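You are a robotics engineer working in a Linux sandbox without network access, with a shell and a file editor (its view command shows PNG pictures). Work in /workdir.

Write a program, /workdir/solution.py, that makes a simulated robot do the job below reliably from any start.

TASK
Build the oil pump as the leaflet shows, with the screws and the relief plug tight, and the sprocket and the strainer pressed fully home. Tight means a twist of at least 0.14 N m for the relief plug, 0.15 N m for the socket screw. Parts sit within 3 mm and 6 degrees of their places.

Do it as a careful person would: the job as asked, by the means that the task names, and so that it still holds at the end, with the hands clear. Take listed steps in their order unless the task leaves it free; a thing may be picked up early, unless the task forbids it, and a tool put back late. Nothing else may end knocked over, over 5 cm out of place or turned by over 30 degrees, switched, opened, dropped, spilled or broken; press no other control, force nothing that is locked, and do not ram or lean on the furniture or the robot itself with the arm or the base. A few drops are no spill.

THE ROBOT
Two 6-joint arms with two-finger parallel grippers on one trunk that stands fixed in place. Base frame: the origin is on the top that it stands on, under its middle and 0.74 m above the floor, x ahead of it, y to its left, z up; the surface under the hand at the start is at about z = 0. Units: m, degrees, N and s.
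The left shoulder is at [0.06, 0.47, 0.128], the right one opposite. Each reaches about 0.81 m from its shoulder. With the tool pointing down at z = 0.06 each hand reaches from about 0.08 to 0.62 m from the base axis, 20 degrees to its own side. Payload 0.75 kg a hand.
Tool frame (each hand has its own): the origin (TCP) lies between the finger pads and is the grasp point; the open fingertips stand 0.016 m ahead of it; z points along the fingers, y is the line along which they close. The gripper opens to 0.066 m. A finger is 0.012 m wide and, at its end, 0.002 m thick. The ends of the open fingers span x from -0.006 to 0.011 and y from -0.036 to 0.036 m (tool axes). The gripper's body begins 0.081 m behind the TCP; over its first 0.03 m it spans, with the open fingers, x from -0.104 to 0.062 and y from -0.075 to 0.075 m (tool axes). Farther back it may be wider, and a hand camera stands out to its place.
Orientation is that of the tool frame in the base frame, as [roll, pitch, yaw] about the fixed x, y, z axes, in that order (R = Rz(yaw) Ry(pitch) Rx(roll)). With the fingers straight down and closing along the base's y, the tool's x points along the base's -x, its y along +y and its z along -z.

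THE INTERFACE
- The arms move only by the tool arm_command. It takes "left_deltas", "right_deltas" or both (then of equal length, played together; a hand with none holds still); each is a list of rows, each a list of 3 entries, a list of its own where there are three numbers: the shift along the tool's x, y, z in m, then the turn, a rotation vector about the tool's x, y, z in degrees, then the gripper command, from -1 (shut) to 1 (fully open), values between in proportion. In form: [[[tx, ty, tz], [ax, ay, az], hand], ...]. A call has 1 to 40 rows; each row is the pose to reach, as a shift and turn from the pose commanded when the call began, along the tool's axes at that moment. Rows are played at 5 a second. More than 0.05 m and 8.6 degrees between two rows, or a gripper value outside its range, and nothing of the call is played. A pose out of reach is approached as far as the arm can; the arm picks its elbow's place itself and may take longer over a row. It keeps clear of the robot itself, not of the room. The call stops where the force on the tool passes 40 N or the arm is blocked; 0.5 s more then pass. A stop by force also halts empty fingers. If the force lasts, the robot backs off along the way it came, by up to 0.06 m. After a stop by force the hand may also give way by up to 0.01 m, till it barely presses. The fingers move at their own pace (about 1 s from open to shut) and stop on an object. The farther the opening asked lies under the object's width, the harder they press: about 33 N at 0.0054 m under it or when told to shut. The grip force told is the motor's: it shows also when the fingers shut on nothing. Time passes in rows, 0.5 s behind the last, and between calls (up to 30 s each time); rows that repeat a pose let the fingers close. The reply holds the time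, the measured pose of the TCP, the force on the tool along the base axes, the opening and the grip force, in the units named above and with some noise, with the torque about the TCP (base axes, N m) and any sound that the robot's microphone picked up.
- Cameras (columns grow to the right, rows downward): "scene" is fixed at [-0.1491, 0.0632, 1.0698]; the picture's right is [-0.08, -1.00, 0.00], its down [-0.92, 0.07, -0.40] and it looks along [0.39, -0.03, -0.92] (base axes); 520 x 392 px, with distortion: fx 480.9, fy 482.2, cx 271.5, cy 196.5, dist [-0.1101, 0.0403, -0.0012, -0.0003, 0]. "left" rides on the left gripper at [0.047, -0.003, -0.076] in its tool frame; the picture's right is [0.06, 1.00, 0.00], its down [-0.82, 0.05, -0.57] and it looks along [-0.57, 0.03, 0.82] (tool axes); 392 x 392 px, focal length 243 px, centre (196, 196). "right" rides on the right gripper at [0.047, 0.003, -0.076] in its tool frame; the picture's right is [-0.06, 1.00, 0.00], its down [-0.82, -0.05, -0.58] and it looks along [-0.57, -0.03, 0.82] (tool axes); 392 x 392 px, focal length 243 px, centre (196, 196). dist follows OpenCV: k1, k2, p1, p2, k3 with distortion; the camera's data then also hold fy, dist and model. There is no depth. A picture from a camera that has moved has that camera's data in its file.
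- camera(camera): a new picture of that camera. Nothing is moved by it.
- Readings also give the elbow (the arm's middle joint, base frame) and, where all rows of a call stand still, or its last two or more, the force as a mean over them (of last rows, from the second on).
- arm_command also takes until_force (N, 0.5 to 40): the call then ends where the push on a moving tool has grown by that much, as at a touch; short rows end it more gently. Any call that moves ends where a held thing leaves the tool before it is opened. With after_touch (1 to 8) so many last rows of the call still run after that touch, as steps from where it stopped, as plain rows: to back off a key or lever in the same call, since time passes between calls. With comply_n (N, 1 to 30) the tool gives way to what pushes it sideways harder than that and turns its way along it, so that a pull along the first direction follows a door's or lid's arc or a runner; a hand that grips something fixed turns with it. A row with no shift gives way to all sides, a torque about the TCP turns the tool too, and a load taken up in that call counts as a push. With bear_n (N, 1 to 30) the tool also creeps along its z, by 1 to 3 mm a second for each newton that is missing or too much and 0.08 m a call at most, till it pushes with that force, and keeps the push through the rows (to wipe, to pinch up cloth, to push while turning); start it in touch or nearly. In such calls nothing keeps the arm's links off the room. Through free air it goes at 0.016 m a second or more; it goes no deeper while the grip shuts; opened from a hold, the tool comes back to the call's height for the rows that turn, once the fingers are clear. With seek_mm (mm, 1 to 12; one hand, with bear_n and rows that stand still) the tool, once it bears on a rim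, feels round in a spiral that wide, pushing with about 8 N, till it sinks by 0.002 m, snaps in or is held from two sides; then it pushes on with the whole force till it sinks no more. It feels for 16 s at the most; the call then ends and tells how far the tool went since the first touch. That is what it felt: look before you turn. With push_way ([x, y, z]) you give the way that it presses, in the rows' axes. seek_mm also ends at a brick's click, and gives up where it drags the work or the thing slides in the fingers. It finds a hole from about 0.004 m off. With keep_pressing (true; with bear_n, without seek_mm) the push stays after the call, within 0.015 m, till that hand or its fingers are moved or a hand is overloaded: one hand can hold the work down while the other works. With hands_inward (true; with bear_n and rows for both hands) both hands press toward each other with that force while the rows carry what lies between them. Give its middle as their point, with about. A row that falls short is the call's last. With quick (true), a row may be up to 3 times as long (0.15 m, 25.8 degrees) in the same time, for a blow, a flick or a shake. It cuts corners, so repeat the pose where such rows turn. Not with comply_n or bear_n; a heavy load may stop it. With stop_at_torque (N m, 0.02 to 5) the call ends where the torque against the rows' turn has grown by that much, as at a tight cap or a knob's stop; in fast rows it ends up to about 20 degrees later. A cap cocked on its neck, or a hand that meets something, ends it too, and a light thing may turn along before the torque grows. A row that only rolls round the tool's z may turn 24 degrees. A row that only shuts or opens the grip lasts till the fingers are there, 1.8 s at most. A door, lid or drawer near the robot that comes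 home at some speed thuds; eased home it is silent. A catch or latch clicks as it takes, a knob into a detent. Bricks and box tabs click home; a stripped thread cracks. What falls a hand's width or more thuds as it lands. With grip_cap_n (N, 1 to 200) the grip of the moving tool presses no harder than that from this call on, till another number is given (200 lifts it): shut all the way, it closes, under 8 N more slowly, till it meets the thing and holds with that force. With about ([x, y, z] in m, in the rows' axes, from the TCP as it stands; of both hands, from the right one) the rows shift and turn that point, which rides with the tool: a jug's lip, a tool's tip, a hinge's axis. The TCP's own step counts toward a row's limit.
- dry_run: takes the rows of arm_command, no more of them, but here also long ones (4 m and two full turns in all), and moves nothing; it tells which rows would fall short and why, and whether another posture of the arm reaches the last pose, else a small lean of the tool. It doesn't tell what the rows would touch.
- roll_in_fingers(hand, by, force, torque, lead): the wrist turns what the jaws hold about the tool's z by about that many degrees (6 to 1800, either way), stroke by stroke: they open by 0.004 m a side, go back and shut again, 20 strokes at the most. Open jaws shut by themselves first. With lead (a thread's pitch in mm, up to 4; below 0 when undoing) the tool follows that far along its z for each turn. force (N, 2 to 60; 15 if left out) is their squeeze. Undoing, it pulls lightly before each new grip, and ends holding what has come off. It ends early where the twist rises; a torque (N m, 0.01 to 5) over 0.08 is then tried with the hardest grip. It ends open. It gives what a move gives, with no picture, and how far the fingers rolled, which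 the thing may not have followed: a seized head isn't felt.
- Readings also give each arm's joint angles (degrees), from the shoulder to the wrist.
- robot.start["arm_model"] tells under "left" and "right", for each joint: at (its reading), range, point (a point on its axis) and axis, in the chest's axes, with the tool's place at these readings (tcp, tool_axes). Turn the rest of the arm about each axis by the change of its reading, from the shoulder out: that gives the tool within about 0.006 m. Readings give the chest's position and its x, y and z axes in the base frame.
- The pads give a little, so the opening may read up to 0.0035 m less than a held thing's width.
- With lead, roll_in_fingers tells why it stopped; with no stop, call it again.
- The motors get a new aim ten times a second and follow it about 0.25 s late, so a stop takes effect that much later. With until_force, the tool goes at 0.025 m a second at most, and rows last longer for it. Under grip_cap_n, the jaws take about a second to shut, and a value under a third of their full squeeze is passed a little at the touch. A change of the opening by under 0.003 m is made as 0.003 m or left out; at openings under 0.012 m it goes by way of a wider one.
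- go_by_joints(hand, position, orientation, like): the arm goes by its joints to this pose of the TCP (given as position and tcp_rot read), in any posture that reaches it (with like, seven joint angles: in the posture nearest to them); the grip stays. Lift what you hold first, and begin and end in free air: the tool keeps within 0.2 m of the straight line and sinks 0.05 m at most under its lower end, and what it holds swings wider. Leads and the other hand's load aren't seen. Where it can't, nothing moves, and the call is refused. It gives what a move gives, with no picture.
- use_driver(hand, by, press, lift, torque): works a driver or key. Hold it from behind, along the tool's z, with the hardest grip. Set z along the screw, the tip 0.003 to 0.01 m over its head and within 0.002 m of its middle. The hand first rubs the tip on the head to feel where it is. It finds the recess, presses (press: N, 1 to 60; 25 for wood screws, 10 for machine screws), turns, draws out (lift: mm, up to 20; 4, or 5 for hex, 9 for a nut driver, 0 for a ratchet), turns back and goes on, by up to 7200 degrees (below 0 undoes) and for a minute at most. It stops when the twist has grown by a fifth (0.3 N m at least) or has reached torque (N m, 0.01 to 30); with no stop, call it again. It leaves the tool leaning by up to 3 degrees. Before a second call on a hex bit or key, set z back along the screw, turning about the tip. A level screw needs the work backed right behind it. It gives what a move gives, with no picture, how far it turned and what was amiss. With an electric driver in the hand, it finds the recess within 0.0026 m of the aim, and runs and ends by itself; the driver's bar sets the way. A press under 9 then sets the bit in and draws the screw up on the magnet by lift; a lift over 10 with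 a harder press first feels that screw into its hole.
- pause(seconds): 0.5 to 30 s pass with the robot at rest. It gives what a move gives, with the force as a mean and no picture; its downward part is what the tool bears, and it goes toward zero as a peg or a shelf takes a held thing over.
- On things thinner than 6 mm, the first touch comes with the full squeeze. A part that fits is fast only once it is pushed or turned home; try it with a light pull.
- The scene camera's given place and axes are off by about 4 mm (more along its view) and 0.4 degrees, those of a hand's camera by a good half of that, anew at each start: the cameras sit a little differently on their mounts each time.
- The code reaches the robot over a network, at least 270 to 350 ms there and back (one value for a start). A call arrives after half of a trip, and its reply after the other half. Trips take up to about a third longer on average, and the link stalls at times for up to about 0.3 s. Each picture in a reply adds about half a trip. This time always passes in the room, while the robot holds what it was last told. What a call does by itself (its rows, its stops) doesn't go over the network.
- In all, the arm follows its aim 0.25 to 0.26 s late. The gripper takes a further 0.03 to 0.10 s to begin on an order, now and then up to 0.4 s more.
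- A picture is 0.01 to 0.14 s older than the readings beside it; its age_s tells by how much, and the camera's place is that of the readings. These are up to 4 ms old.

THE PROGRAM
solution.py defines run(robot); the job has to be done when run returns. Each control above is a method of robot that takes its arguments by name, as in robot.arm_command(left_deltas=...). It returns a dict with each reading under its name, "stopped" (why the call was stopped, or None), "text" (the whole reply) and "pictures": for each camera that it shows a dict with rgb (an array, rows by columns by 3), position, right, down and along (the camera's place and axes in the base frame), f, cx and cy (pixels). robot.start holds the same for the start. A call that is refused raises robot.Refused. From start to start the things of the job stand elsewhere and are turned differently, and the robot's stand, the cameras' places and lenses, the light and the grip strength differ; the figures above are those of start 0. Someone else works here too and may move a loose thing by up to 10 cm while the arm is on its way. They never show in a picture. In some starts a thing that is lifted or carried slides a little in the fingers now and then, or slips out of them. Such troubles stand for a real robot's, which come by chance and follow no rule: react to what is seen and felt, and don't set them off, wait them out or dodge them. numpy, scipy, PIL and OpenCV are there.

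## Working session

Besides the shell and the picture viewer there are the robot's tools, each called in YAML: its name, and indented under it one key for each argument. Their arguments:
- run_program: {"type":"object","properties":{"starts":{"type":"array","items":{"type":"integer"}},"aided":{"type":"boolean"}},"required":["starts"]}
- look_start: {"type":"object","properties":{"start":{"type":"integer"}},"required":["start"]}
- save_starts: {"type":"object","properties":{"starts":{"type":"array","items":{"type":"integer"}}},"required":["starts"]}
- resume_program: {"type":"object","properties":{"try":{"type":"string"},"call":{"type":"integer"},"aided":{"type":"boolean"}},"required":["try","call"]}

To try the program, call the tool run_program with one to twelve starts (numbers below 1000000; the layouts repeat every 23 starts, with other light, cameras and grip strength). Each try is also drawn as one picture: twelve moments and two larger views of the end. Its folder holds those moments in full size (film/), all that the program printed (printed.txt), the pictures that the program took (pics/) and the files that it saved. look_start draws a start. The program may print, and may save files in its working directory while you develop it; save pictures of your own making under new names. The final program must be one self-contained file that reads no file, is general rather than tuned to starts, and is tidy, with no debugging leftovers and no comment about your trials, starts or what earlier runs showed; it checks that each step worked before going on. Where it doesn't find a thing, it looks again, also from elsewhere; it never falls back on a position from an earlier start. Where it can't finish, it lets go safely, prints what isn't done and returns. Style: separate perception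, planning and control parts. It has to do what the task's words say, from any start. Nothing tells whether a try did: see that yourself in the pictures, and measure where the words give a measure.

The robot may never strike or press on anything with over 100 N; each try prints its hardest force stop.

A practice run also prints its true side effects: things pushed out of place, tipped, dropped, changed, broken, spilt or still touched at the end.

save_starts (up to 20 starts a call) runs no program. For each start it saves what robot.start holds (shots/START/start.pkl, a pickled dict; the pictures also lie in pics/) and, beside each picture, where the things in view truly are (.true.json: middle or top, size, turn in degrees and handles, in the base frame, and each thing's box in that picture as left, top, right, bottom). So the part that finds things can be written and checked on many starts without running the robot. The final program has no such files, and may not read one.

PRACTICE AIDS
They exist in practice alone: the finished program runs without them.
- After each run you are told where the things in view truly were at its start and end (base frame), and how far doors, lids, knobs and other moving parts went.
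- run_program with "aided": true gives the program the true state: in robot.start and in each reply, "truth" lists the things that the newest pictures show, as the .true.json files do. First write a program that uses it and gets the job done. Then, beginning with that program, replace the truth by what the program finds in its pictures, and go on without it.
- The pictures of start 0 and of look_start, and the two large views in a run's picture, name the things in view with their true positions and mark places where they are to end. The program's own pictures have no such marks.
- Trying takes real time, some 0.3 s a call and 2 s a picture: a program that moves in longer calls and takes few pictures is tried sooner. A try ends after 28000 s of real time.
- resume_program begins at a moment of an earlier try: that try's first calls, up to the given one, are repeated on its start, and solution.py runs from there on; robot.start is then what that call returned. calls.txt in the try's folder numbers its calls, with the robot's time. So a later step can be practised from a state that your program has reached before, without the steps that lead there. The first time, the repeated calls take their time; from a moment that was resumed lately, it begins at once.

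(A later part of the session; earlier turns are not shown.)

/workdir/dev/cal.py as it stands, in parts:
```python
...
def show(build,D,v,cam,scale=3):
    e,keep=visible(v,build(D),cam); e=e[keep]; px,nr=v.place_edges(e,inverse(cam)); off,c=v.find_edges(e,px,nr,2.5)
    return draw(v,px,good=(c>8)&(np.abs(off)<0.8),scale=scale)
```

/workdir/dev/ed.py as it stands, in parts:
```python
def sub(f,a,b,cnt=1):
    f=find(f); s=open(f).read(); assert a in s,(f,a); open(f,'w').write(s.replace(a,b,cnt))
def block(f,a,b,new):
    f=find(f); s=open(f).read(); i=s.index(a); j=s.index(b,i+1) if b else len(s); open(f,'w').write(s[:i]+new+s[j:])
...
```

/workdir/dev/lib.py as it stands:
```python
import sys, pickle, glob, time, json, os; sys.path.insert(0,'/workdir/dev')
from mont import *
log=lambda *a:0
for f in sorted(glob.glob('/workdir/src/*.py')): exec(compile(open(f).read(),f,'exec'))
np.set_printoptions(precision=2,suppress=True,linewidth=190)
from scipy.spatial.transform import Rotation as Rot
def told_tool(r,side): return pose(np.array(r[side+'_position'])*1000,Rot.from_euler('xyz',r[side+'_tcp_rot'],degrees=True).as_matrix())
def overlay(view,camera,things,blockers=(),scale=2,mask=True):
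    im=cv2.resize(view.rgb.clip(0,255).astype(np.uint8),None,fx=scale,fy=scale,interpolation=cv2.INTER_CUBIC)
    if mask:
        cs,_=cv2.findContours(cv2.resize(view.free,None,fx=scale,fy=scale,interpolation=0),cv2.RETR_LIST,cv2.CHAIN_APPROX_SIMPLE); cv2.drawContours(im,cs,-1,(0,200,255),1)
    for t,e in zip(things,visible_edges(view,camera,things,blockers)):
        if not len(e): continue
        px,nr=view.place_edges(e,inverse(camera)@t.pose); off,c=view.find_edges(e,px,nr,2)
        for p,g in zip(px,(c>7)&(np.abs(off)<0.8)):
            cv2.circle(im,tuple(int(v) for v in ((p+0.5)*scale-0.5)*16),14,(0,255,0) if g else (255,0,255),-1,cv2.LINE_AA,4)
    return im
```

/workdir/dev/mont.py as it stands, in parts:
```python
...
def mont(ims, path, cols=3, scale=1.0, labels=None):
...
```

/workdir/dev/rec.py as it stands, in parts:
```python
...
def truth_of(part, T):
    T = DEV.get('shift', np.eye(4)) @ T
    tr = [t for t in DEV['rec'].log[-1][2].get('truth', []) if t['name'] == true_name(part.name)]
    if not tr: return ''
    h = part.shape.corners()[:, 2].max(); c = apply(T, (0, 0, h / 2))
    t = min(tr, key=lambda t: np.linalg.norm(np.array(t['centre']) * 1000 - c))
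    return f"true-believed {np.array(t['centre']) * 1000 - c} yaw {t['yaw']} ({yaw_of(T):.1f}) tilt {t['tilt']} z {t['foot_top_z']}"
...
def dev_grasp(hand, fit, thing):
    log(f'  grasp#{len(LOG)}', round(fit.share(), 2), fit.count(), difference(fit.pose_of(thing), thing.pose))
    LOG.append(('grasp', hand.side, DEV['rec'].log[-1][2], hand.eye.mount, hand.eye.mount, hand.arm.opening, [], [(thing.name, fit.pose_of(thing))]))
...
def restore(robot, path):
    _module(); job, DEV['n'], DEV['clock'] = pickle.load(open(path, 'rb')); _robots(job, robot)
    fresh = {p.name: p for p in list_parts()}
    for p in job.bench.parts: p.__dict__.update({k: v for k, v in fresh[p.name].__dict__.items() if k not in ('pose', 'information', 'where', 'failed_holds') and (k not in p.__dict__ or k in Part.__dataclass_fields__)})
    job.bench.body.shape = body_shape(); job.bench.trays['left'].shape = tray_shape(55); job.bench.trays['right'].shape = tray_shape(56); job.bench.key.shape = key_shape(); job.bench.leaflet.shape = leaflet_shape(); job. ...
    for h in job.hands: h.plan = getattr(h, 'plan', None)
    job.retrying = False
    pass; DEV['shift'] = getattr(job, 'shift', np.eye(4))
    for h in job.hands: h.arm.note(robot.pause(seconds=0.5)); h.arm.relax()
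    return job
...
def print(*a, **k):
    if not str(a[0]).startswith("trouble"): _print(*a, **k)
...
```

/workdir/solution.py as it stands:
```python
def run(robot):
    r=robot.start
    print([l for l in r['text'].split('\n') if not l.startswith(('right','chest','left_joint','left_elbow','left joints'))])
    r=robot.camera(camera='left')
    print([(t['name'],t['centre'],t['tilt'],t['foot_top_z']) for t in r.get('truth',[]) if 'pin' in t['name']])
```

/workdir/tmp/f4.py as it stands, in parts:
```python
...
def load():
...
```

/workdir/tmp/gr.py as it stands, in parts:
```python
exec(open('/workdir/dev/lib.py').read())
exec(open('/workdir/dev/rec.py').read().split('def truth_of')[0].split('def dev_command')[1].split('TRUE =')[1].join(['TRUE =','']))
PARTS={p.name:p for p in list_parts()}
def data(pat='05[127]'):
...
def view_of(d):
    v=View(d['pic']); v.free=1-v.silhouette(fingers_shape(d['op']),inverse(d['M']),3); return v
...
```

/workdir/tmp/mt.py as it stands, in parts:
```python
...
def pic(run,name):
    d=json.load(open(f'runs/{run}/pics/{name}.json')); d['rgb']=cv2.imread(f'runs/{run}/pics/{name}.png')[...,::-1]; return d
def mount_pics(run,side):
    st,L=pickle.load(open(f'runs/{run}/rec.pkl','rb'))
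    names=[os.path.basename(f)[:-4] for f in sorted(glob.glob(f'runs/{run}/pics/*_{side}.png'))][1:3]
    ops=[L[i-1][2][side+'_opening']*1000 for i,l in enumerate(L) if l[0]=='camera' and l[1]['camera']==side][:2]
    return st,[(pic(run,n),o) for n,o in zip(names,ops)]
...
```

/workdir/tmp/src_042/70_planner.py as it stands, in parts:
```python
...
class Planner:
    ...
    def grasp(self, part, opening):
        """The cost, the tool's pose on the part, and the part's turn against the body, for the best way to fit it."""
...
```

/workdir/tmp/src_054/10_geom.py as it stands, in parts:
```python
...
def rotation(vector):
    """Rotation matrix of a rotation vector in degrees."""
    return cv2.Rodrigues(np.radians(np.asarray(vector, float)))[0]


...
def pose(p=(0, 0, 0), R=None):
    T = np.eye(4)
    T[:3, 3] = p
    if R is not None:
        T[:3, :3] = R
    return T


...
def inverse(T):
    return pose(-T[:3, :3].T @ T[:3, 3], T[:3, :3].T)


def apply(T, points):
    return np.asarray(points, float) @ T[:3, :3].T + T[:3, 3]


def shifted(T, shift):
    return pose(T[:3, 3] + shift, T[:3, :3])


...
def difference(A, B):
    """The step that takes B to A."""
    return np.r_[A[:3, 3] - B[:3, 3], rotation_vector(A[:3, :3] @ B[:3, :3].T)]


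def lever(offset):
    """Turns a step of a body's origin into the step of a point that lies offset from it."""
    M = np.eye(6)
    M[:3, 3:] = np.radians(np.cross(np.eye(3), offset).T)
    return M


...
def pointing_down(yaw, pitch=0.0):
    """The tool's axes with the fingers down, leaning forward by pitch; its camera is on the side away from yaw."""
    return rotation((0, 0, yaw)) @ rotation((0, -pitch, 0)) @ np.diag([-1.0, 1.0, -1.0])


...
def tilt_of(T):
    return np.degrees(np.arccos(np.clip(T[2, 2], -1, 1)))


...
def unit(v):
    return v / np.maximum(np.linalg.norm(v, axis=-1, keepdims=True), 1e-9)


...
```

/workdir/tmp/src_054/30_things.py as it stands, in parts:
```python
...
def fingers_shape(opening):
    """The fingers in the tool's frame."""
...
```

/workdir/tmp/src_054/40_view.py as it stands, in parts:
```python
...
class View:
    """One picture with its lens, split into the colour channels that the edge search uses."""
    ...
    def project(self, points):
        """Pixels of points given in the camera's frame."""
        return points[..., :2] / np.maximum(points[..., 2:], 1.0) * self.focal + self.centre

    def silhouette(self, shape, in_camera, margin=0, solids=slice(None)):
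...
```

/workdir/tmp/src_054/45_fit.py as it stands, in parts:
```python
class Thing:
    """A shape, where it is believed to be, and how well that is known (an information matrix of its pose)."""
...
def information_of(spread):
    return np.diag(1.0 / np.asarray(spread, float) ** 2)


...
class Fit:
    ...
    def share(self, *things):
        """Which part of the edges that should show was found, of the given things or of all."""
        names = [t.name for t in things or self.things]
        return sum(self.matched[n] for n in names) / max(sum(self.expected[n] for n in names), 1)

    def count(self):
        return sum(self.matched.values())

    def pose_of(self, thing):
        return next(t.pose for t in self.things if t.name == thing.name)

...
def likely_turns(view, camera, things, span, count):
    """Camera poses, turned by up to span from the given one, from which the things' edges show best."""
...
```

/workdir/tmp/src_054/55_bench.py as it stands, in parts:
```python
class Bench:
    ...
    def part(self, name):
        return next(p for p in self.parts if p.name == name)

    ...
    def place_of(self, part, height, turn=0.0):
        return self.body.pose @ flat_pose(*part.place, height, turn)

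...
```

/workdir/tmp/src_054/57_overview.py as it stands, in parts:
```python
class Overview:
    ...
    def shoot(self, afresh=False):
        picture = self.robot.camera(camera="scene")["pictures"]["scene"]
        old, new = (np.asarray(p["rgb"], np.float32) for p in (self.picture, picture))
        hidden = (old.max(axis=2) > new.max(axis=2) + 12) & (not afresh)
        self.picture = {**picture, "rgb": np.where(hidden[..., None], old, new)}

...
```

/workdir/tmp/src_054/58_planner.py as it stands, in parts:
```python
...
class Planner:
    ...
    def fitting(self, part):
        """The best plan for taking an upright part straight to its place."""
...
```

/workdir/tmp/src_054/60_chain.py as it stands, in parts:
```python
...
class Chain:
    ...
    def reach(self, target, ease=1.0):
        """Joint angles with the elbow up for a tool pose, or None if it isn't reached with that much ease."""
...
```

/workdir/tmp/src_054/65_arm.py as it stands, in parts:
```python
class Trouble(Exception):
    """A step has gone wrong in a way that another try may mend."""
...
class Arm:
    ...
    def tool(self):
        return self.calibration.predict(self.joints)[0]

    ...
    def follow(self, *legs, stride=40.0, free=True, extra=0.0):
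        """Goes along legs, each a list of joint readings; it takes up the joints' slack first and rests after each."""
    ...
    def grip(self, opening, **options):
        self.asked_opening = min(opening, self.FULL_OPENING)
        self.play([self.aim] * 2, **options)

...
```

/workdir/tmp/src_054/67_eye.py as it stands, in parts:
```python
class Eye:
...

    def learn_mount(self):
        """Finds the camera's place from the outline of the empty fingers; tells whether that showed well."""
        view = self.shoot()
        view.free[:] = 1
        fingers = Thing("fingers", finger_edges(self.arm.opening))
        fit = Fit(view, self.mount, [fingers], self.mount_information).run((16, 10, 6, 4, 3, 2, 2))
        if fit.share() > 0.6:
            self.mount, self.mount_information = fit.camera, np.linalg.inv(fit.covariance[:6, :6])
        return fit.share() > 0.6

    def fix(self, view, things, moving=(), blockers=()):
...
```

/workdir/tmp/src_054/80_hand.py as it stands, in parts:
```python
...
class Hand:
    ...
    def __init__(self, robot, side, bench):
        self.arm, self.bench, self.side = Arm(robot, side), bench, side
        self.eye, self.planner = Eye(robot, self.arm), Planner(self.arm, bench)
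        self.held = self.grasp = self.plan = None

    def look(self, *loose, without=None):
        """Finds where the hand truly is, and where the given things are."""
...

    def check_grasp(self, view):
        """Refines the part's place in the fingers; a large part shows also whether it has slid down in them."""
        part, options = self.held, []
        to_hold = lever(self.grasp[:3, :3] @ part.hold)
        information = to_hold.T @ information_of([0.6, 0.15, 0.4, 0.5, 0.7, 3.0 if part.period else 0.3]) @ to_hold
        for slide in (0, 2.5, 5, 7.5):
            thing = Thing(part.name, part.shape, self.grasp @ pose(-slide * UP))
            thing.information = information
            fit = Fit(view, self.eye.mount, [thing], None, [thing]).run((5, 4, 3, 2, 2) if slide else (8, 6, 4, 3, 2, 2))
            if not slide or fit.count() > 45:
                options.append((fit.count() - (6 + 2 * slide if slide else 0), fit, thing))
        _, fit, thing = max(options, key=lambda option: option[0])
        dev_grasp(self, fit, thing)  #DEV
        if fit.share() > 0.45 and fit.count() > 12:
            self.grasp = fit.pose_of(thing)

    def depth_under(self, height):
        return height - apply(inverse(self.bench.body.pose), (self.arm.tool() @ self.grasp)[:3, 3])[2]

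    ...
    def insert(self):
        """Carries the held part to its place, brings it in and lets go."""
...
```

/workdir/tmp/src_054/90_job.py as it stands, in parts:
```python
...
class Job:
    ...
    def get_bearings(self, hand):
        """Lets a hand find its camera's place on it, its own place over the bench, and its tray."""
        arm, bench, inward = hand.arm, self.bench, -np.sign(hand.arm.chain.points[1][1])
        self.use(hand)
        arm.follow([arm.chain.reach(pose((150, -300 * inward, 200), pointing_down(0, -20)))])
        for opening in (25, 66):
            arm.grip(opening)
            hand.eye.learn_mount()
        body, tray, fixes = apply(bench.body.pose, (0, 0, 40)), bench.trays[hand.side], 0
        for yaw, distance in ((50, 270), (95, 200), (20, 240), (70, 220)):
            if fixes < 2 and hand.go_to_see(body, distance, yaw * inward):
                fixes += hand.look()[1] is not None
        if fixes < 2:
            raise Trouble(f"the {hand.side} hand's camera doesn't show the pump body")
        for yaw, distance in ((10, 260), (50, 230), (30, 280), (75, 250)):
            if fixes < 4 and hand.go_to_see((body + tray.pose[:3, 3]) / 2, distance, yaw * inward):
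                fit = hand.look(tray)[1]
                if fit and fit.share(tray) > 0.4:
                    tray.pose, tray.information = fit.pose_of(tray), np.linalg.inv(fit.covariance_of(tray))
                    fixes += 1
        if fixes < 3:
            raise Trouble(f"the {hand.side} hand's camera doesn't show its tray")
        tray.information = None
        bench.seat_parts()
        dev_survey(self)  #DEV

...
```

```bash
cd /workdir && python - <<'E'
import pickle,numpy as np,re,glob,collections
np.set_printoptions(precision=2,suppress=True,linewidth=190)
R=pickle.load(open('tmp/gr.pkl','rb'))
for s in (False,True):
    r=[x for x in R if x[2]=='idler pin' and x[3]==s]
    print(s,'before',np.mean([x[9] for x in r],0),np.std([x[9] for x in r],0),'after',np.mean([x[10] for x in r],0),np.std([x[10] for x in r],0),'move',np.mean([x[8] for x in r],0),np.std([x[8] for x in r],0), 'tilt',np.bincount([x[11] for x in r]))
S=collections.defaultdict(list)
for f in sorted(glob.glob('runs/05[127]*/log.txt')):
    for l in open(f):
        m=re.match(r'\s*\d+\s+\d+ (\w[\w ]*?) (left|right) cost',l)
        if m: cur=re.sub(r' \d','',m[1])
        m=re.search(r'  (dipped|lowered|sought) ([\d.]+) \[(.*?)\]',l)
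        if m: S[(cur,m[1],m[2])].append([float(x) for x in m[3].split()])
for k,v in S.items():
    v=np.array(v); print(k,len(v),'mean',v[:,:3].mean(0),'sd',v[:,:3].std(0), 'not in: %d'%(v[:,2]>-2.2).sum() if k[1]=='dipped' else '')
E
grep -n "def rod_shape" -A6 src/30_things.py; grep -n "def ring" -A14 src/20_shape.py; cat dev/see.py
```

```text
False before [-0.23  0.56  0.28] [0.56 0.9  0.53] after [-0.17  0.53  0.22] [0.33 0.5  0.55] move [ 0.13 -0.05 -0.05  0.1   0.26 -0.  ] [0.84 0.21 0.09 0.31 0.26 0.  ] tilt [ 9 18  0  0  0  0  0  0  0  0  0  0  0  0  0  0  0  0  0  0  0  0  0  0  0  0  0  0  0  0  0  0  0  0  0  0  0  0  0  0  0  0  0  0  0  0  0  0  0  0  0  0  0  0  0  0  0  0  0  0  0  0  0
  0  0  0  0  0  0  0  0  0  0  0  0  0  0  0  0  0  0  0  0  0  0  0  0  0  0  0  0  0  0  0  0  0  0  0  0  0  0  0  0  0  0  0  0  0  0  0  0  0  0  0  0  0  0  0  0  0  0  0  0  0  0  0
  0  0  0  0  0  0  0  0  0  0  0  0  0  0  0  0  0  0  0  0  0  0  0  0  0  0  0  0  0  0  0  0  0  0  0  0  0  0  0  0  0  0  0  0  0  0  0  0  0  0  0  0  0  1]
True before [-0.1   0.73  0.21] [0.37 0.65 0.48] after [0.11 0.65 0.18] [0.47 0.68 0.48] move [ 0.31 -0.32 -0.03  0.45  0.42  0.  ] [0.47 0.45 0.05 0.62 0.54 0.  ] tilt [21  6  0  0  0  0  0  0  0  0  0  0  0  0  0  0  0  0  0  0  0  0  0  0  0  0  0  0  0  0  0  0  0  0  0  0  0  0  0  0  0  0  0  0  0  0  0  0  0  0  0  0  0  0  0  0  0  0  0  0  0  0  0
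  0  0  0  0  0  0  0  0  0  0  0  0  0  0  0  0  0  0  0  0  0  0  0  0  0  0  0  0  0  0  0  0  0  0  0  0  0  0  0  0  0  0  0  0  0  0  0  0  0  0  0  0  0  0  0  0  0  0  0  0  0  0  0
  0  0  0  0  0  0  0  0  0  0  0  0  0  0  0  0  0  0  0  0  0  0  0  0  0  0  0  0  0  0  0  0  0  0  0  0  0  0  0  0  0  0  0  0  0  0  0  0  0  0  0  0  0  0  1]
('idler pin', 'dipped', '27.0') 28 mean [-0.53 -0.05 -4.21] sd [0.44 0.43 1.69] not in: 4
('idler pin', 'lowered', '16') 28 mean [-0.3  -0.5   0.27] sd [0.42 0.54 0.86] 
('drive gear', 'dipped', '38.5') 28 mean [-0.18  0.49 -5.1 ] sd [0.29 0.41 0.99] not in: 0
('drive gear', 'dipped', '27.0') 28 mean [-0.57  1.07 -5.56] sd [0.36 0.6  0.74] not in: 0
('drive gear', 'lowered', '16') 28 mean [-0.22  0.24 -1.05] sd [0.41 0.59 0.55] 
('idler gear', 'dipped', '51.5') 28 mean [-0.16  0.68 -4.86] sd [0.35 0.49 1.28] not in: 1
('idler gear', 'lowered', '36.5') 28 mean [ 0.17 -0.09  0.12] sd [0.38 0.75 1.57] 
('dowel', 'dipped', '51.5') 56 mean [ 0.14 -0.07 -1.78] sd [0.32 0.42 0.96] not in: 36
('dowel', 'lowered', '41.3') 56 mean [ 0.41 -0.66  4.34] sd [0.47 0.68 1.86] 
('relief piston', 'dipped', '63.5') 29 mean [-0.1  -0.17 -4.33] sd [0.32 0.45 1.6 ] not in: 4
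('relief piston', 'lowered', '49') 29 mean [-0.05  0.15  0.07] sd [0.43 0.66 1.82] 
('relief spring', 'dipped', '63.5') 27 mean [-0.19 -0.4  -5.48] sd [0.51 0.53 1.04] not in: 0
('relief spring', 'lowered', '50') 27 mean [0.11 0.38 0.39] sd [0.46 0.66 0.58] 
('relief plug', 'dipped', '63.5') 27 mean [ 0.07 -0.01 -0.95] sd [0.25 0.41 0.59] not in: 27
('relief plug', 'lowered', '62') 27 mean [0.07 0.11 0.66] sd [0.24 0.45 0.62] 
('cover', 'dipped', '106.0') 27 mean [ 0.11  0.47 -7.26] sd [0.41 0.54 1.05] not in: 0
('cover', 'dipped', '65.3') 27 mean [-0.01  0.58 -5.3 ] sd [0.24 0.3  1.01] not in: 0
('cover', 'lowered', '52.0') 27 mean [0.23 0.26 0.31] sd [0.29 0.34 0.43] 
('screw', 'dipped', '60.7') 106 mean [-0.24 -0.23 -5.31] sd [0.52 0.92 1.63] not in: 2
('screw', 'dipped', '51.5') 106 mean [ 0.07 -0.09 -1.99] sd [0.46 0.45 0.9 ] not in: 53
('screw', 'lowered', '49.5') 106 mean [ 0.14 -0.01  0.08] sd [0.48 0.48 0.86] 
('shaft seal', 'dipped', '106.0') 34 mean [-0.51  0.27 -1.6 ] sd [1.75 0.71 1.59] not in: 17
('shaft seal', 'sought', '106.0') 33 mean [-0.47  0.35 -5.98] sd [2.21 1.47 4.07] 
('shaft seal', 'lowered', '79.4') 26 mean [ 0.58  0.72 18.54] sd [0.29 0.66 3.16] 
('sprocket', 'dipped', '106.0') 26 mean [ 0.12 -0.64 -7.34] sd [0.3  0.37 1.64] not in: 0
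('sprocket', 'lowered', '89.3') 26 mean [ 0.41 -0.14  0.52] sd [0.27 0.45 1.49] 
('strainer', 'dipped', '51.5') 25 mean [-0.36  0.53 -4.89] sd [0.37 0.33 0.75] not in: 0
('strainer', 'lowered', '38') 25 mean [ 0.09 -0.25  1.41] sd [0.33 0.41 0.24] 
('idler pin', 'sought', '27.0') 4 mean [ -0.04  -1.17 -14.01] sd [0.31 0.4  0.17] 
('dowel', 'sought', '51.5') 23 mean [ 0.3  -0.34 -7.38] sd [0.56 0.7  1.18] 
('screw', 'sought', '60.7') 2 mean [  0.94   2.11 -12.82] sd [0.3  1.07 1.45] 
('relief piston', 'sought', '63.5') 1 mean [ 3.62  8.4  -7.99] sd [0. 0. 0.] 
43:def rod_shape(length):
44-    s = Shape().turned((5, 0), (6, 1), (6, length - 1.2), (4.8, length))
45-    return s.ring(0, 0, 5.95, length - 1.4, BRIGHT, 1).ring(0, 0, 5.9, 0.7, ANY, 0)
46-
47-
48-def with_teeth(shape, z):
49-    outline = toothed(9, [(11.95, 2.8), (15.5, 2.7), (18.3, 1.4)])
65:    def ring(self, x, y, r, z, channel, sign, count=24, shows=ALL_ROUND):
66-        return self.edge(arc(x, y, r, count=3 * count + 1), z, channel, sign, count=count, shows=shows)
67-
68-    def hole(self, x, y, r, z, count=20):
69-        return self.ring(x, y, r, z, BRIGHT, -1, count)
70-
71-    def wall(self, x, y, r, z0, z1, channel, sign):
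72-        self.walls.append((x, y, r, z0, z1, channel, sign))
73-        return self
74-
75-    def above(self, level):
76-        """What shows of the shape where it stands in a hole up to a level."""
77-        s = Shape()
78-        s.solids = [(np.maximum(points, (-np.inf, -np.inf, level)), planes) for points, planes in self.solids]
79-        return s
exec(open('dev/lib.py').read())
SH={p.name:p.shape for p in list_parts()}; SH.update({'body':body_shape(),'left tray':tray_shape(55),'right tray':tray_shape(56)})
L=pickle.load(open(glob.glob(f'runs/{sys.argv[1]}*/log.pkl')[0],'rb'))
ims=[];lab=[]
for a in sys.argv[2:]:
    i=int(a.rstrip('rf')); tag,side,r,cam,M,op,th,held=L[i]; v=View(r['pictures'][side]); v.free=1-v.silhouette(fingers_shape(op),inverse(M),1)
    sc=1 if 'f' in a else 2
    im=overlay(v,cam,[Thing(n,SH[n],T) for n,T in th+held],scale=sc) if 'r' not in a else cv2.resize(v.rgb.clip(0,255).astype(np.uint8),None,fx=sc,fy=sc,interpolation=cv2.INTER_CUBIC)
    ims.append(im if 'f' in a else im[60:500,180:620]); lab.append(f'{i} {tag}')
mont(ims,'tmp/a.png',3,1,lab)
```

```bash
cd /workdir && cat > tmp/g3.py <<'E'
__name__='x'; exec(open('tmp/gr.py').read())
ims=[];lab=[]
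for d in data('057_start[78][38]'):
    if d['part'].name=='idler pin':
        v=view_of(d); th=Thing('p',d['part'].shape,d['post'])
        c=np.int32(v.project(apply(inverse(d['M'])@d['post'],d['part'].middle))*5)
        ims.append(overlay(v,d['M'],[th],scale=5,mask=False)[c[1]-170:c[1]+170,c[0]-100:c[0]+100]); lab.append(d['run'][-2:])
mont(ims,'tmp/a.png',6,1,lab)
E
python tmp/g3.py
```

```text
(no output)
```

View /workdir/tmp/a.png

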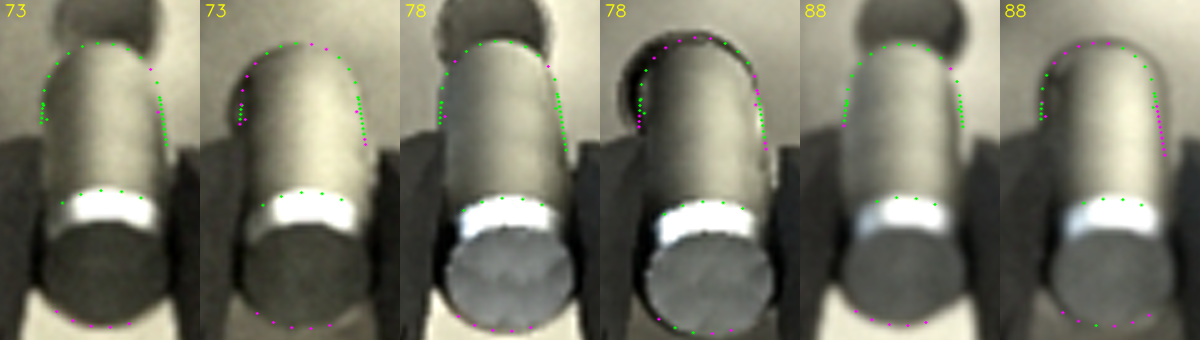

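```bash
cd /workdir; python - <<'E'
import glob,os,sys,cv2
sys.path.insert(0,'dev'); from mont import *
ims=[];lab=[]
for s in (73,76,78):
    C=[l.split() for l in open(f'runs/055_start{s}/calls.txt') if l[0].isdigit()]
    pics=[f for f in sorted(glob.glob(f'runs/055_start{s}/pics/*.png'),key=lambda f:int(os.path.basename(f).split('_')[0])) if not os.path.basename(f).startswith('000')]
    cams=[i for i,c in enumerate(C) if c[3]=='camera']
    for i in range(len(C)-1):
        if C[i][3]==C[i+1][3]=='go_by_joints' and i>10:
            k=max(j for j,c in enumerate(cams) if c<i)
            print(s,C[i][0],[(c[3][:3],round(float(c[1])-float(b[1]),1)) for b,c in zip(C[cams[k]:i],C[cams[k]+1:i+1])])
            ims.append(cv2.imread(pics[k])[:300,46:346,::-1]); lab.append(f'{s} {C[i][0]}')
mont(ims,'tmp/a.png',4,1,lab)
E
```

```text
73 203 [('arm', 2.6), ('arm', 1.6), ('arm', 2.1), ('arm', 1.9), ('arm', 1.7), ('arm', 1.9), ('arm', 2.0), ('arm', 1.5), ('go_', 1.0)]
76 218 [('arm', 2.8), ('arm', 1.7), ('arm', 1.6), ('arm', 2.1), ('arm', 1.9), ('arm', 1.7), ('arm', 1.8), ('arm', 1.9), ('arm', 1.9), ('arm', 1.8), ('arm', 1.4), ('go_', 1.1)]
76 297 [('arm', 2.3), ('arm', 1.7), ('go_', 1.1), ('arm', 2.5), ('go_', 1.1)]
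78 280 [('arm', 1.9), ('arm', 2.3), ('go_', 1.1)]
```

View /workdir/tmp/a.png

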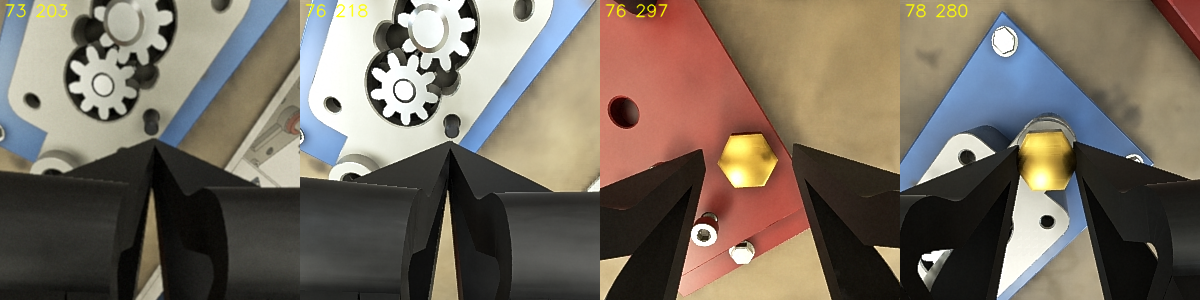

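```bash
cd /workdir && cat dev/ed.py && cat > tmp/edit8.py <<'E'
exec(open('/workdir/dev/ed.py').read())
sub('67_','''        fit = Fit(view, self.mount, [fingers], self.mount_information).run((16, 10, 6, 4, 3, 2, 2))
        if fit.share() > 0.6:
            self.mount, self.mount_information = fit.camera, np.linalg.inv(fit.covariance[:6, :6])
        return fit.share() > 0.6
''','''        starts = (shifted(self.mount, (x, 0, z)) for x in (0, -3.5, 3.5) for z in (0, -3.5, 3.5))
        fits = (Fit(view, self.mount, [fingers], self.mount_information).run((16, 10, 6, 4, 3, 2, 2), T) for T in starts)
        fit = max(fits, key=Fit.count)
        if fit.share() > 0.7:
            self.mount, self.mount_information = fit.camera, np.linalg.inv(fit.covariance[:6, :6])
        return fit.share() > 0.7
''')
sub('67_','''    def learn_mount(self):
        """Finds the camera's place from the outline of the empty fingers; tells whether that showed well."""
        view = self.shoot()
''','''    def learn_mount(self, opening):
        """Finds the camera's place from the outline of the empty fingers; tells whether that showed well."""
        self.arm.grip(opening)
        view = self.shoot()
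''')
sub('90_','''        arm.follow([arm.chain.reach(pose((150, -300 * inward, 200), pointing_down(0, -20)))])
        for opening in (25, 66):
            arm.grip(opening)
            hand.eye.learn_mount()
''','''        for ahead in (175, 150, 200):
            arm.follow([arm.chain.reach(pose((ahead, -300 * inward, 200), pointing_down(0, -20)))])
            if hand.eye.learn_mount(25) and hand.eye.learn_mount(66):
                break
        else:
            raise Trouble(f"the {hand.side} hand's camera doesn't show its fingers")
''')
E
python tmp/edit8.py; sed -n 1,200p src/56_search.py; grep -n "def shifted" -A4 src/10_geom.py
```

```text
def sub(f,a,b,cnt=1):
    f=find(f); s=open(f).read(); assert a in s,(f,a); open(f,'w').write(s.replace(a,b,cnt))
def block(f,a,b,new):
    f=find(f); s=open(f).read(); i=s.index(a); j=s.index(b,i+1) if b else len(s); open(f,'w').write(s[:i]+new+s[j:])
def find(f):
    import glob
    return f if '/' in f else glob.glob(f'/workdir/src/*{f}*.py')[0]
def strangeness(view, camera, things):
    """A view that is bright where the colour is not that of the bench, the plate or the tray that should show there."""
    known, grounds = view.free == 0, []
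    for thing in things:
        in_camera, plain = inverse(camera) @ thing.pose, thing.shape.plain
        known |= view.silhouette(thing.shape, in_camera, 1, slice(plain, None)) > 0
        grounds.append(view.silhouette(thing.shape, in_camera, 0, slice(plain)) > 0)
    red, green, blue = np.moveaxis(np.log(view.smooth + 12), 2, 0)
    colour, least = np.dstack([red - green, blue - green, green]), np.full(known.shape, 9.0)
    for ground in grounds + [~np.any(grounds, axis=0)]:
        if (ground & ~known).sum() > 50:
            usual = np.median(colour[ground & ~known], axis=0)
            like = np.float32(ground & ~known & (np.linalg.norm((colour - usual) * (1, 1, 0.25), axis=2) < 0.2))
            sums = cv2.GaussianBlur(np.dstack([colour * like[..., None], like]), (0, 0), 20) + 0.02 * np.r_[usual, 1]
            off = colour - sums[..., :3] / sums[..., 3:]
            strange = np.linalg.norm(off[..., :2], axis=2) / (0.1 + 0.35 * np.linalg.norm(usual[:2]))
            strange += np.maximum(off[..., 2] - 0.1, 0) / 0.4 + np.maximum(-off[..., 2] - 0.6, 0) / 0.6
            least = np.where(cv2.dilate(np.uint8(ground), np.ones((7, 7))), np.minimum(least, strange), least)
    grain = cv2.erode(cv2.GaussianBlur(np.abs(green - cv2.GaussianBlur(green, (0, 0), 1.5)), (0, 0), 1.5), np.ones((7, 7)))
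    on_bench = cv2.erode(np.uint8(~np.any(grounds, axis=0) & ~known), np.ones((7, 7)))
    least += on_bench * np.maximum(grain / np.median(grain) - 3, 0) / 3
    patches = cv2.morphologyEx(np.float32(np.clip((least - 0.35) / 0.8, 0, 1) * ~known), cv2.MORPH_OPEN, np.ones((3, 3)))
    result = copy.copy(view)
    result.rgb, result.free = np.dstack([100 * patches] * 3), np.uint8(~known)
    result.smooth = cv2.GaussianBlur(result.rgb, (0, 0), 0.8)
    return result


class Search:
    """Finds a part that may lie any way, in one view or several: by its patch of strange colour and by its marks."""

    LEVEL, LEANING = (1.5, 1.5, 0.1, 0.05, 0.05, 3.0), (2.0, 2.0, 1.5, 4.0, 4.0, 4.0)

    def __init__(self, bench, part):
        self.part, self.patch, self.outline = part, Outline(part.shape, BRIGHT, 1), Outline(part.shape, ANY, 0)
        self.things = [t for t in bench.obstacles() if t is not part]
        self.ground = Room([bench.body, *bench.trays.values()])
        self.seat = bench.seat_of(part) if part.seat else None
        self.plain_views, self.strange_views = [], []

    def add(self, view, camera):
        self.plain_views.append((view, camera))
        self.strange_views.append((strangeness(view, camera, self.things), camera))

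    def rests(self, tilts, grain):
        shape, rests = self.part.shape, []
        for tilt in tilts:
            span = 360 if tilt % 180 else self.part.symmetry
            radius = np.linalg.norm(apply(resting(shape, tilt, 0), shape.corners())[:, :2], axis=1).max()
            turns = np.linspace(0, span, int(np.radians(span) * radius / (2 * grain)) + 1, endpoint=False)
            rests += [resting(shape, tilt, turn) for turn in turns]
        return rests

    def filled(self, shape, T):
        """How much stranger the part's patch is than what lies round it."""
        scores = []
        for view, camera in self.strange_views:
            inner, border, outer = (view.silhouette(shape, inverse(camera) @ T, margin) for margin in (0, 1, 4))
            inside, around = (view.rgb[mask * view.free > 0, 0] / 100 for mask in (inner, outer - border))
            scores.append(inside.sum() / max(len(inside), 0.6 * inner.sum(), 1) - (around.mean() if len(around) else 1))
        return np.mean(scores)

    def shown(self, shape, T, least):
        """Which share of a shape's edges shows, counted against at least so many."""
        fits = [Fit(view, camera, [Thing("sought", shape, T)], blockers=self.things).run((2,))
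                for view, camera in self.plain_views]
        return np.mean([fit.count() / max(fit.expected["sought"], least) for fit in fits])

    def score(self, T, shows=None):
        """How well the part shows at this pose, or as much of it as is given."""
        marked = self.shown(self.part.shape, T, 130)
        return max(self.filled(shows or self.patch, T), marked) + 0.4 * marked + 0.2 * self.shown(self.outline, T, 30)

    def afloat(self, T):
        """How far the part is from resting on something at this pose."""
        corners = apply(T, self.part.shape.corners())
        return max(10 * abs(self.ground.gaps(corners, np.full(len(corners), 10.0)).min()) - 1, 0)

    def fit(self, views, shape, start, spread):
        thing, to_middle = Thing("sought", shape, start), lever(start[:3, :3] @ self.part.middle)
        for reach in (6, 4, 3, 2):
            thing.information = to_middle.T @ information_of(spread) @ to_middle
            for view, camera in views:
                fit = Fit(view, camera, [thing], None, [thing], self.things).run((reach,))
                thing.pose, thing.information = fit.pose_of(thing), np.linalg.inv(fit.covariance_of(thing))
        return thing.pose

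    def poses_near(self, point, reach, grain, leaning=False):
        """Where the part may be: (score, pose), best first. Leaning poses are tried if asked, and count for less."""
        places = self.ground.onto_tops(grid_over(point[:2] + np.outer((-1, 1), (reach, reach)), grain))
        places, found = places[in_sight(*self.plain_views[0], places, ())], []
        ways = [(self.strange_views, self.patch, self.part.rests), (self.plain_views, self.part.shape, (0,))]
        for (views, shape, tilts), lift in itertools.product(ways, (0, 7) if leaning else (0,)):
            rests = self.rests(tilts, grain)
            for start in likely_poses(views, shape, places + UP * lift, rests, grain, 5) if len(places) else []:
                for spread in [self.LEVEL] * (lift == 0) + [self.LEANING] * leaning:
                    T = self.fit(views, shape, start, spread)
                    found.append((self.score(T) - 0.05 * self.afloat(T) - 0.07 * (spread is self.LEANING), T))
        if self.seat is not None and np.abs(self.seat[:2, 3] - point[:2]).max() < reach:
            found += self.poses_in_seat(leaning)
        return sorted(found, key=lambda item: -item[0])

    def poses_in_seat(self, leaning):
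        """Scored poses of a part that has fallen back into its hole in the tray, where it has some play."""
        depth = TRAY_TOP - self.seat[2, 3]
        shows, pivot = self.patch.above(depth), pose(UP * depth / 2)
        found = [(self.score(self.seat @ rest, shows), self.seat @ rest) for rest in self.rests((0,), 0.6)]
        upright = max(found, key=lambda item: item[0])[1]
        for lean, way in itertools.product((7, 13) if leaning else (), range(0, 360, 30)):
            T = upright @ pivot @ pose(R=rotation(lean * heading(way))) @ inverse(pivot)
            found.append((self.score(T, shows) - 0.1, T))
        return found

    def groove_contrast(self, T):
        """How much the groove stands out from the wall: it is bright on a part that stands, else bright or dark."""
        contrast = 0.0
        for view, camera in self.plain_views:
            eye = apply(inverse(T), camera[:3, 3])
            bearings = np.degrees(np.arctan2(eye[1], eye[0])) + np.arange(-45, 46, 9)
            wall = np.array([self.part.width / 2 * heading(bearing) + UP * self.part.groove for bearing in bearings])
            bands = (view.project(apply(inverse(camera) @ T, wall + UP * z)) for z in (-4, 0, 4))
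            under, on, over = (view.colours(band).mean() for band in bands)
            contrast += on - (under + over) / 2
        return contrast if abs(T[2, 2]) > 0.7 else abs(contrast)

    def right_way_round(self, T):
        """This pose, or the one with the ends swapped if the part's groove shows better in that."""
        swapped = T @ pose(2 * self.part.middle, rotation((180, 0, 0)))
        return max((T, swapped), key=self.groove_contrast) if self.part.groove else T


54:def shifted(T, shift):
55-    return pose(T[:3, 3] + shift, T[:3, :3])
56-
57-
58-def nudged(T, step):
```

```bash
cd /workdir && cat > tmp/mt2.py <<'E'
__name__='x'; exec(open('tmp/mt.py').read())
class A:
    def grip(s,o): s.opening=o
worst=[]
for run in sorted(r.split('/')[1] for r in glob.glob('runs/05[127]*/rec.pkl')):
    LL=pickle.load(open(f'runs/{run}/log.pkl','rb'))
    for side in ('left','right'):
        st,ps=mount_pics(run,side); a=A(); a.side=side; a.read=told_tool(st,side)
        class R:
            start=st
            def camera(camera): return {'pictures':{side:R.p}}
        e=Eye(R,a); ok=[]
        for R.p,o in ps: ok.append(e.learn_mount(o))
        d=difference(e.mount,next(l[4] for l in LL if l[1]==side))
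        if not all(ok) or np.abs(d[:3]).max()>0.3: print(run,side,ok,d,e.mount[:3,3]-e.told_mount[:3,3])
        worst.append(e.mount[:3,3]-e.told_mount[:3,3])
print(np.std(worst,0),np.abs(worst).max(0))
# the leaning pin
import types
m=sys.modules['solution']=types.ModuleType('solution'); m.__dict__.update(globals())
class U(pickle.Unpickler):
    def find_class(s,mod,n): return globals()[n] if n in globals() and isinstance(globals()[n],type) and 'numpy' not in mod else super().find_class(mod,n)
job=U(open('runs/057_start88/cp_03.pkl','rb')).load()[0]; b=job.bench; part=b.part('idler pin'); part.where=PLACED; part.pose=b.place_of(part,part.home)
v=View(pic('055_start88','088_left')); v.free=1-v.silhouette(fingers_shape(17.6),inverse(job.hands[0].eye.mount),3)
th=[b.body]; fit=max((Fit(v,v.told_pose,th,information_of([6]*3+[3]*3)).run((9,6,4,3,2,2),c) for c in likely_turns(v,v.told_pose,th,8,4)),key=Fit.count); print(fit.share())
for rise in np.arange(0, part.mouths[0] + 3 - part.pose[2, 3], 4):
    thing = Thing(part.name, part.shape, shifted(part.pose, UP * rise), (0.3, 0.3, 2.0, 0.3, 0.3, 4.0))
    f = Fit(v, fit.camera, [thing], None, [thing], th).run((5, 3, 2, 2)); print(rise,f.count(),f.expected)
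E
python tmp/mt2.py
```

```text
057_start75 right [True, True] [-6.35 -0.67  2.42  0.22  0.02  0.27] [-6.35 -0.67  2.42]
[2.13 1.5  2.03] [6.35 4.28 5.03]
0.8719346049046321
0.0 11 {'idler pin': 66}
4.0 14 {'idler pin': 68}
8.0 14 {'idler pin': 70}
12.0 12 {'idler pin': 90}
16.0 14 {'idler pin': 91}
```

```bash
cd /workdir && cat > tmp/mt3.py <<'E'
__name__='x'; exec(open('tmp/mt.py').read())
class A:
    def grip(s,o): s.opening=o
rng=np.random.default_rng(0); bad=0;n=0
for run in sorted(r.split('/')[1] for r in glob.glob('runs/05[17]*/rec.pkl')):
    for side in ('left','right'):
        st,ps=mount_pics(run,side); a=A(); a.side=side; a.read=told_tool(st,side)
        class R:
            start=st
            def camera(camera): return {'pictures':{side:R.p}}
        def go(off=None):
            e=Eye(R,a); ok=[]
            if off is not None: e.mount=pose(ref[:3,3]+off,e.mount[:3,:3])
            for R.p,o in ps: ok.append(e.learn_mount(o))
            return e.mount,ok
        ref,_=go()
        for k in range(4):
            off=unit(rng.normal(size=3))*8; M,ok=go(off); n+=1
            if not all(ok) or np.abs(difference(M,ref)[:3]).max()>0.4: bad+=1; print(run,side,off,ok,difference(M,ref)[:3])
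print(bad,n)
E
time python tmp/mt3.py
```

```text
051_start27 left [0.2  7.96 0.75] [False, True] [-3.06  4.67  9.9 ]
051_start52 left [-1.17  7.85 -1.  ] [False, True] [-3.23  4.82  9.88]
2 144
real	0m42.753s
user	0m42.768s
sys	0m0.147s
```

```bash
cd /workdir && cat > tmp/edit9.py <<'E'
exec(open('/workdir/dev/ed.py').read())
sub('67_','(shifted(self.mount, (x, 0, z)) for x in (0, -3.5, 3.5) for z in (0, -3.5, 3.5))','(shifted(self.mount, shift) for shift in itertools.product((0, -4, 4), repeat=3))')
block('80_','    def check_grasp(self, view):','    def depth_under','''    def check_grasp(self, view, least=12):
        """Refines the part's place in the fingers, if so many of its edges show.

        A large part shows also whether it has slid down in them, a strained one whether it has swung or been pushed up.
        """
        part, options = self.held, []
        to_hold = lever(self.grasp[:3, :3] @ part.hold)
        information = to_hold.T @ information_of([0.6, 0.15, 0.4, 0.5, 0.7, 3.0 if part.period else 0.3]) @ to_hold
        hold = pose(apply(self.grasp, part.hold))
        changes = [(slide, 0) for slide in (0, 2.5, 5, 7.5)]
        changes += itertools.product((0, -1.5, -3), (-10, -7, -4, 4, 7, 10)) if self.strained else []
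        for slide, swing in changes:
            swung = hold @ pose(R=rotation((0, swing, 0))) @ inverse(hold) @ self.grasp
            thing = Thing(part.name, part.shape, swung @ pose(-slide * UP))
            thing.information = information
            reaches = (5, 4, 3, 2, 2) if slide or swing else (8, 6, 4, 3, 2, 2)
            fit = Fit(view, self.eye.mount, [thing], None, [thing]).run(reaches)
            if slide <= 0 or fit.count() > 45:
                options.append((fit.count() - (6 + 2 * slide if slide > 0 else 4 * bool(swing)), fit, thing))
        _, fit, thing = max(options, key=lambda option: option[0])
        dev_grasp(self, fit, thing)  #DEV
        if fit.share() > 0.45 and fit.count() > least:
            self.grasp, self.strained = fit.pose_of(thing), False

''')
E
sed -n '/def insert/,/def lower/p' src/80_hand.py | wc -l; cat > dev/e9.py <<'E'
def experiment(robot):
    job = restore(robot, '/workdir/runs/057_start88/cp_03.pkl'); h = job.hands[0]; part = job.bench.part('idler pin')
    plan = h.planner.fitting(part); h.plan, h.held, h.grasp, part.where = plan, part, inverse(plan.hold), HELD
    h.arm.asked_opening = 0; job.active = h; h.strained = True
    h.look()
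    for z in (22, 6):
        h.rise(z, 6.0, free=False)
        g = h.grasp; h.strained = True; h.check_grasp(h.look()[0]); print(difference(h.grasp, g), tilt_of(h.arm.tool() @ h.grasp), truth_of(part, h.arm.tool() @ h.grasp)); h.grasp = g
E
python tmp/edit9.py; sed -i 's/        self.held = self.grasp = self.plan = None/        self.held = self.grasp = self.plan = None\n        self.strained = False/' src/80_hand.py
python - <<'E'
exec(open('/workdir/dev/ed.py').read())
sub('/workdir/dev/rec.py',"    for h in job.hands: h.plan = getattr(h, 'plan', None)","    for h in job.hands: h.plan = getattr(h, 'plan', None); h.strained = False")
E
dev/build.sh e9
```

```text
50
2626 solution.py
```

resume_program:
  try: "055_start88"
  call: 61
  aided: true

```text
start 88: the program ran to its end; ended at 149 s after 9 calls; force stops 0; side effects: op pin is still touched; picture: runs/060_start88/film.png
truly, at the start (base frame, m): idler pin middle [0.3, 0.295, 0.023], turned -90.0 degrees; drive gear middle [0.3, 0.349, 0.05], turned -90.0 degrees; idler gear middle [0.213, 0.431, 0.012], turned -76.0 degrees; relief piston middle [0.275, -0.104, 0.015], turned -90.0 degrees; relief spring middle [0.275, -0.14, 0.015], turned -90.0 degrees; pump cover middle [0.318, 0.508, 0.014], turned -69.0 degrees; shaft seal middle [0.112, -0.218, 0.005], turned -99.0 degrees; relief plug middle [0.225, -0.178, 0.019], turned -90.0 degrees; chain sprocket middle [0.303, -0.288, 0.009], turned -94.0 degrees; oil strainer middle [0.21, 0.35, 0.044], turned -90.0 degrees; socket screw middle [0.207, -0.14, 0.018], turned -90.0 degrees; socket screw middle [0.207, -0.104, 0.018], turned -90.0 degrees; socket screw middle [0.241, -0.14, 0.018], turned -90.0 degrees; socket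 screw middle [0.241, -0.104, 0.018], turned -90.0 degrees; hex key middle [0.307, -0.178, 0.07], turned -90.0 degrees; leaflet middle [0.512, 0.116, 0.133], turned -97.0 degrees
truly, at the end (base frame, m): idler pin middle [0.258, 0.076, 0.079], turned -94.0 degrees; drive gear middle [0.3, 0.349, 0.05], turned -90.0 degrees; idler gear middle [0.213, 0.431, 0.012], turned -76.0 degrees; relief piston middle [0.275, -0.104, 0.015], turned -90.0 degrees; relief spring middle [0.275, -0.14, 0.015], turned -90.0 degrees; pump cover middle [0.318, 0.508, 0.014], turned -69.0 degrees; shaft seal middle [0.112, -0.218, 0.005], turned -99.0 degrees; relief plug middle [0.225, -0.178, 0.019], turned -90.0 degrees; chain sprocket middle [0.303, -0.288, 0.009], turned -94.0 degrees; oil strainer middle [0.21, 0.35, 0.044], turned -90.0 degrees; socket screw middle [0.207, -0.14, 0.018], turned -90.0 degrees; socket screw middle [0.207, -0.104, 0.018], turned -90.0 degrees; socket screw middle [0.241, -0.14, 0.018], turned -90.0 degrees; socket screw middle [0.241, -0.104, 0.018], turned -90.0 degrees; leaflet middle [0.512, 0.116, 0.133], turned -97.0 degrees; hex key middle [0.307, -0.178, 0.07], turned -90.0 degrees
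[-3.32  0.28 -0.17 -0.38 -5.15  0.02] 6.992075308249497 true-believed [-1.44  1.81  3.79] yaw -94.0 (0.6) tilt 8 z [0.051, 0.09]
[0. 0. 0. 0. 0. 0.] 2.3016923537099365 true-believed [0.19 0.04 3.94] yaw -94.0 (0.7) tilt 8 z [0.059, 0.099]
```

```bash
cd /workdir && grep -h -B1 "  sought" runs/04[37]*/log.txt runs/05[127]*/log.txt | python -c "
import sys,re,collections
L=[l for l in sys.stdin if not l.startswith('--')]; S=collections.defaultdict(list)
for a,b in zip(L,L[1:]):
    if ' sought' in b:
        k=re.sub(r'stopped in row \d+ \(\w+ hand\): ','',a.split('}')[-1])[:60] if '!' in a else 'none'
        k=re.sub(r'(left|right) tool went.*','',k)
        m=re.search(r'sought ([\d.]+) \[(.*?)\]',b); v=[float(x) for x in m[2].split()]; S[k].append((m[1],round(v[2],1),round((v[0]**2+v[1]**2)**.5,1)))
for k,v in S.items(): print(k,len(v),[x for x in v if x[1]>-4.2 or x[2]>2.5 or len(v)<30])
"
```

```text
 it sank and bears again, or is held from two sides; the com 45 [('60.7', -13.1, 4.7), ('51.5', -5.3, 2.8), ('51.5', -6.0, 2.7), ('106.0', -3.0, 1.1), ('63.5', -8.0, 9.1)]
 None the  61 [('60.7', -14.9, 2.6), ('106.0', -2.2, 0.4), ('106.0', 3.4, 8.9), ('106.0', 0.8, 10.2), ('106.0', 0.5, 6.3), ('106.0', -1.4, 1.5), ('106.0', -3.0, 1.0), ('60.7', -14.3, 3.2)]
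```

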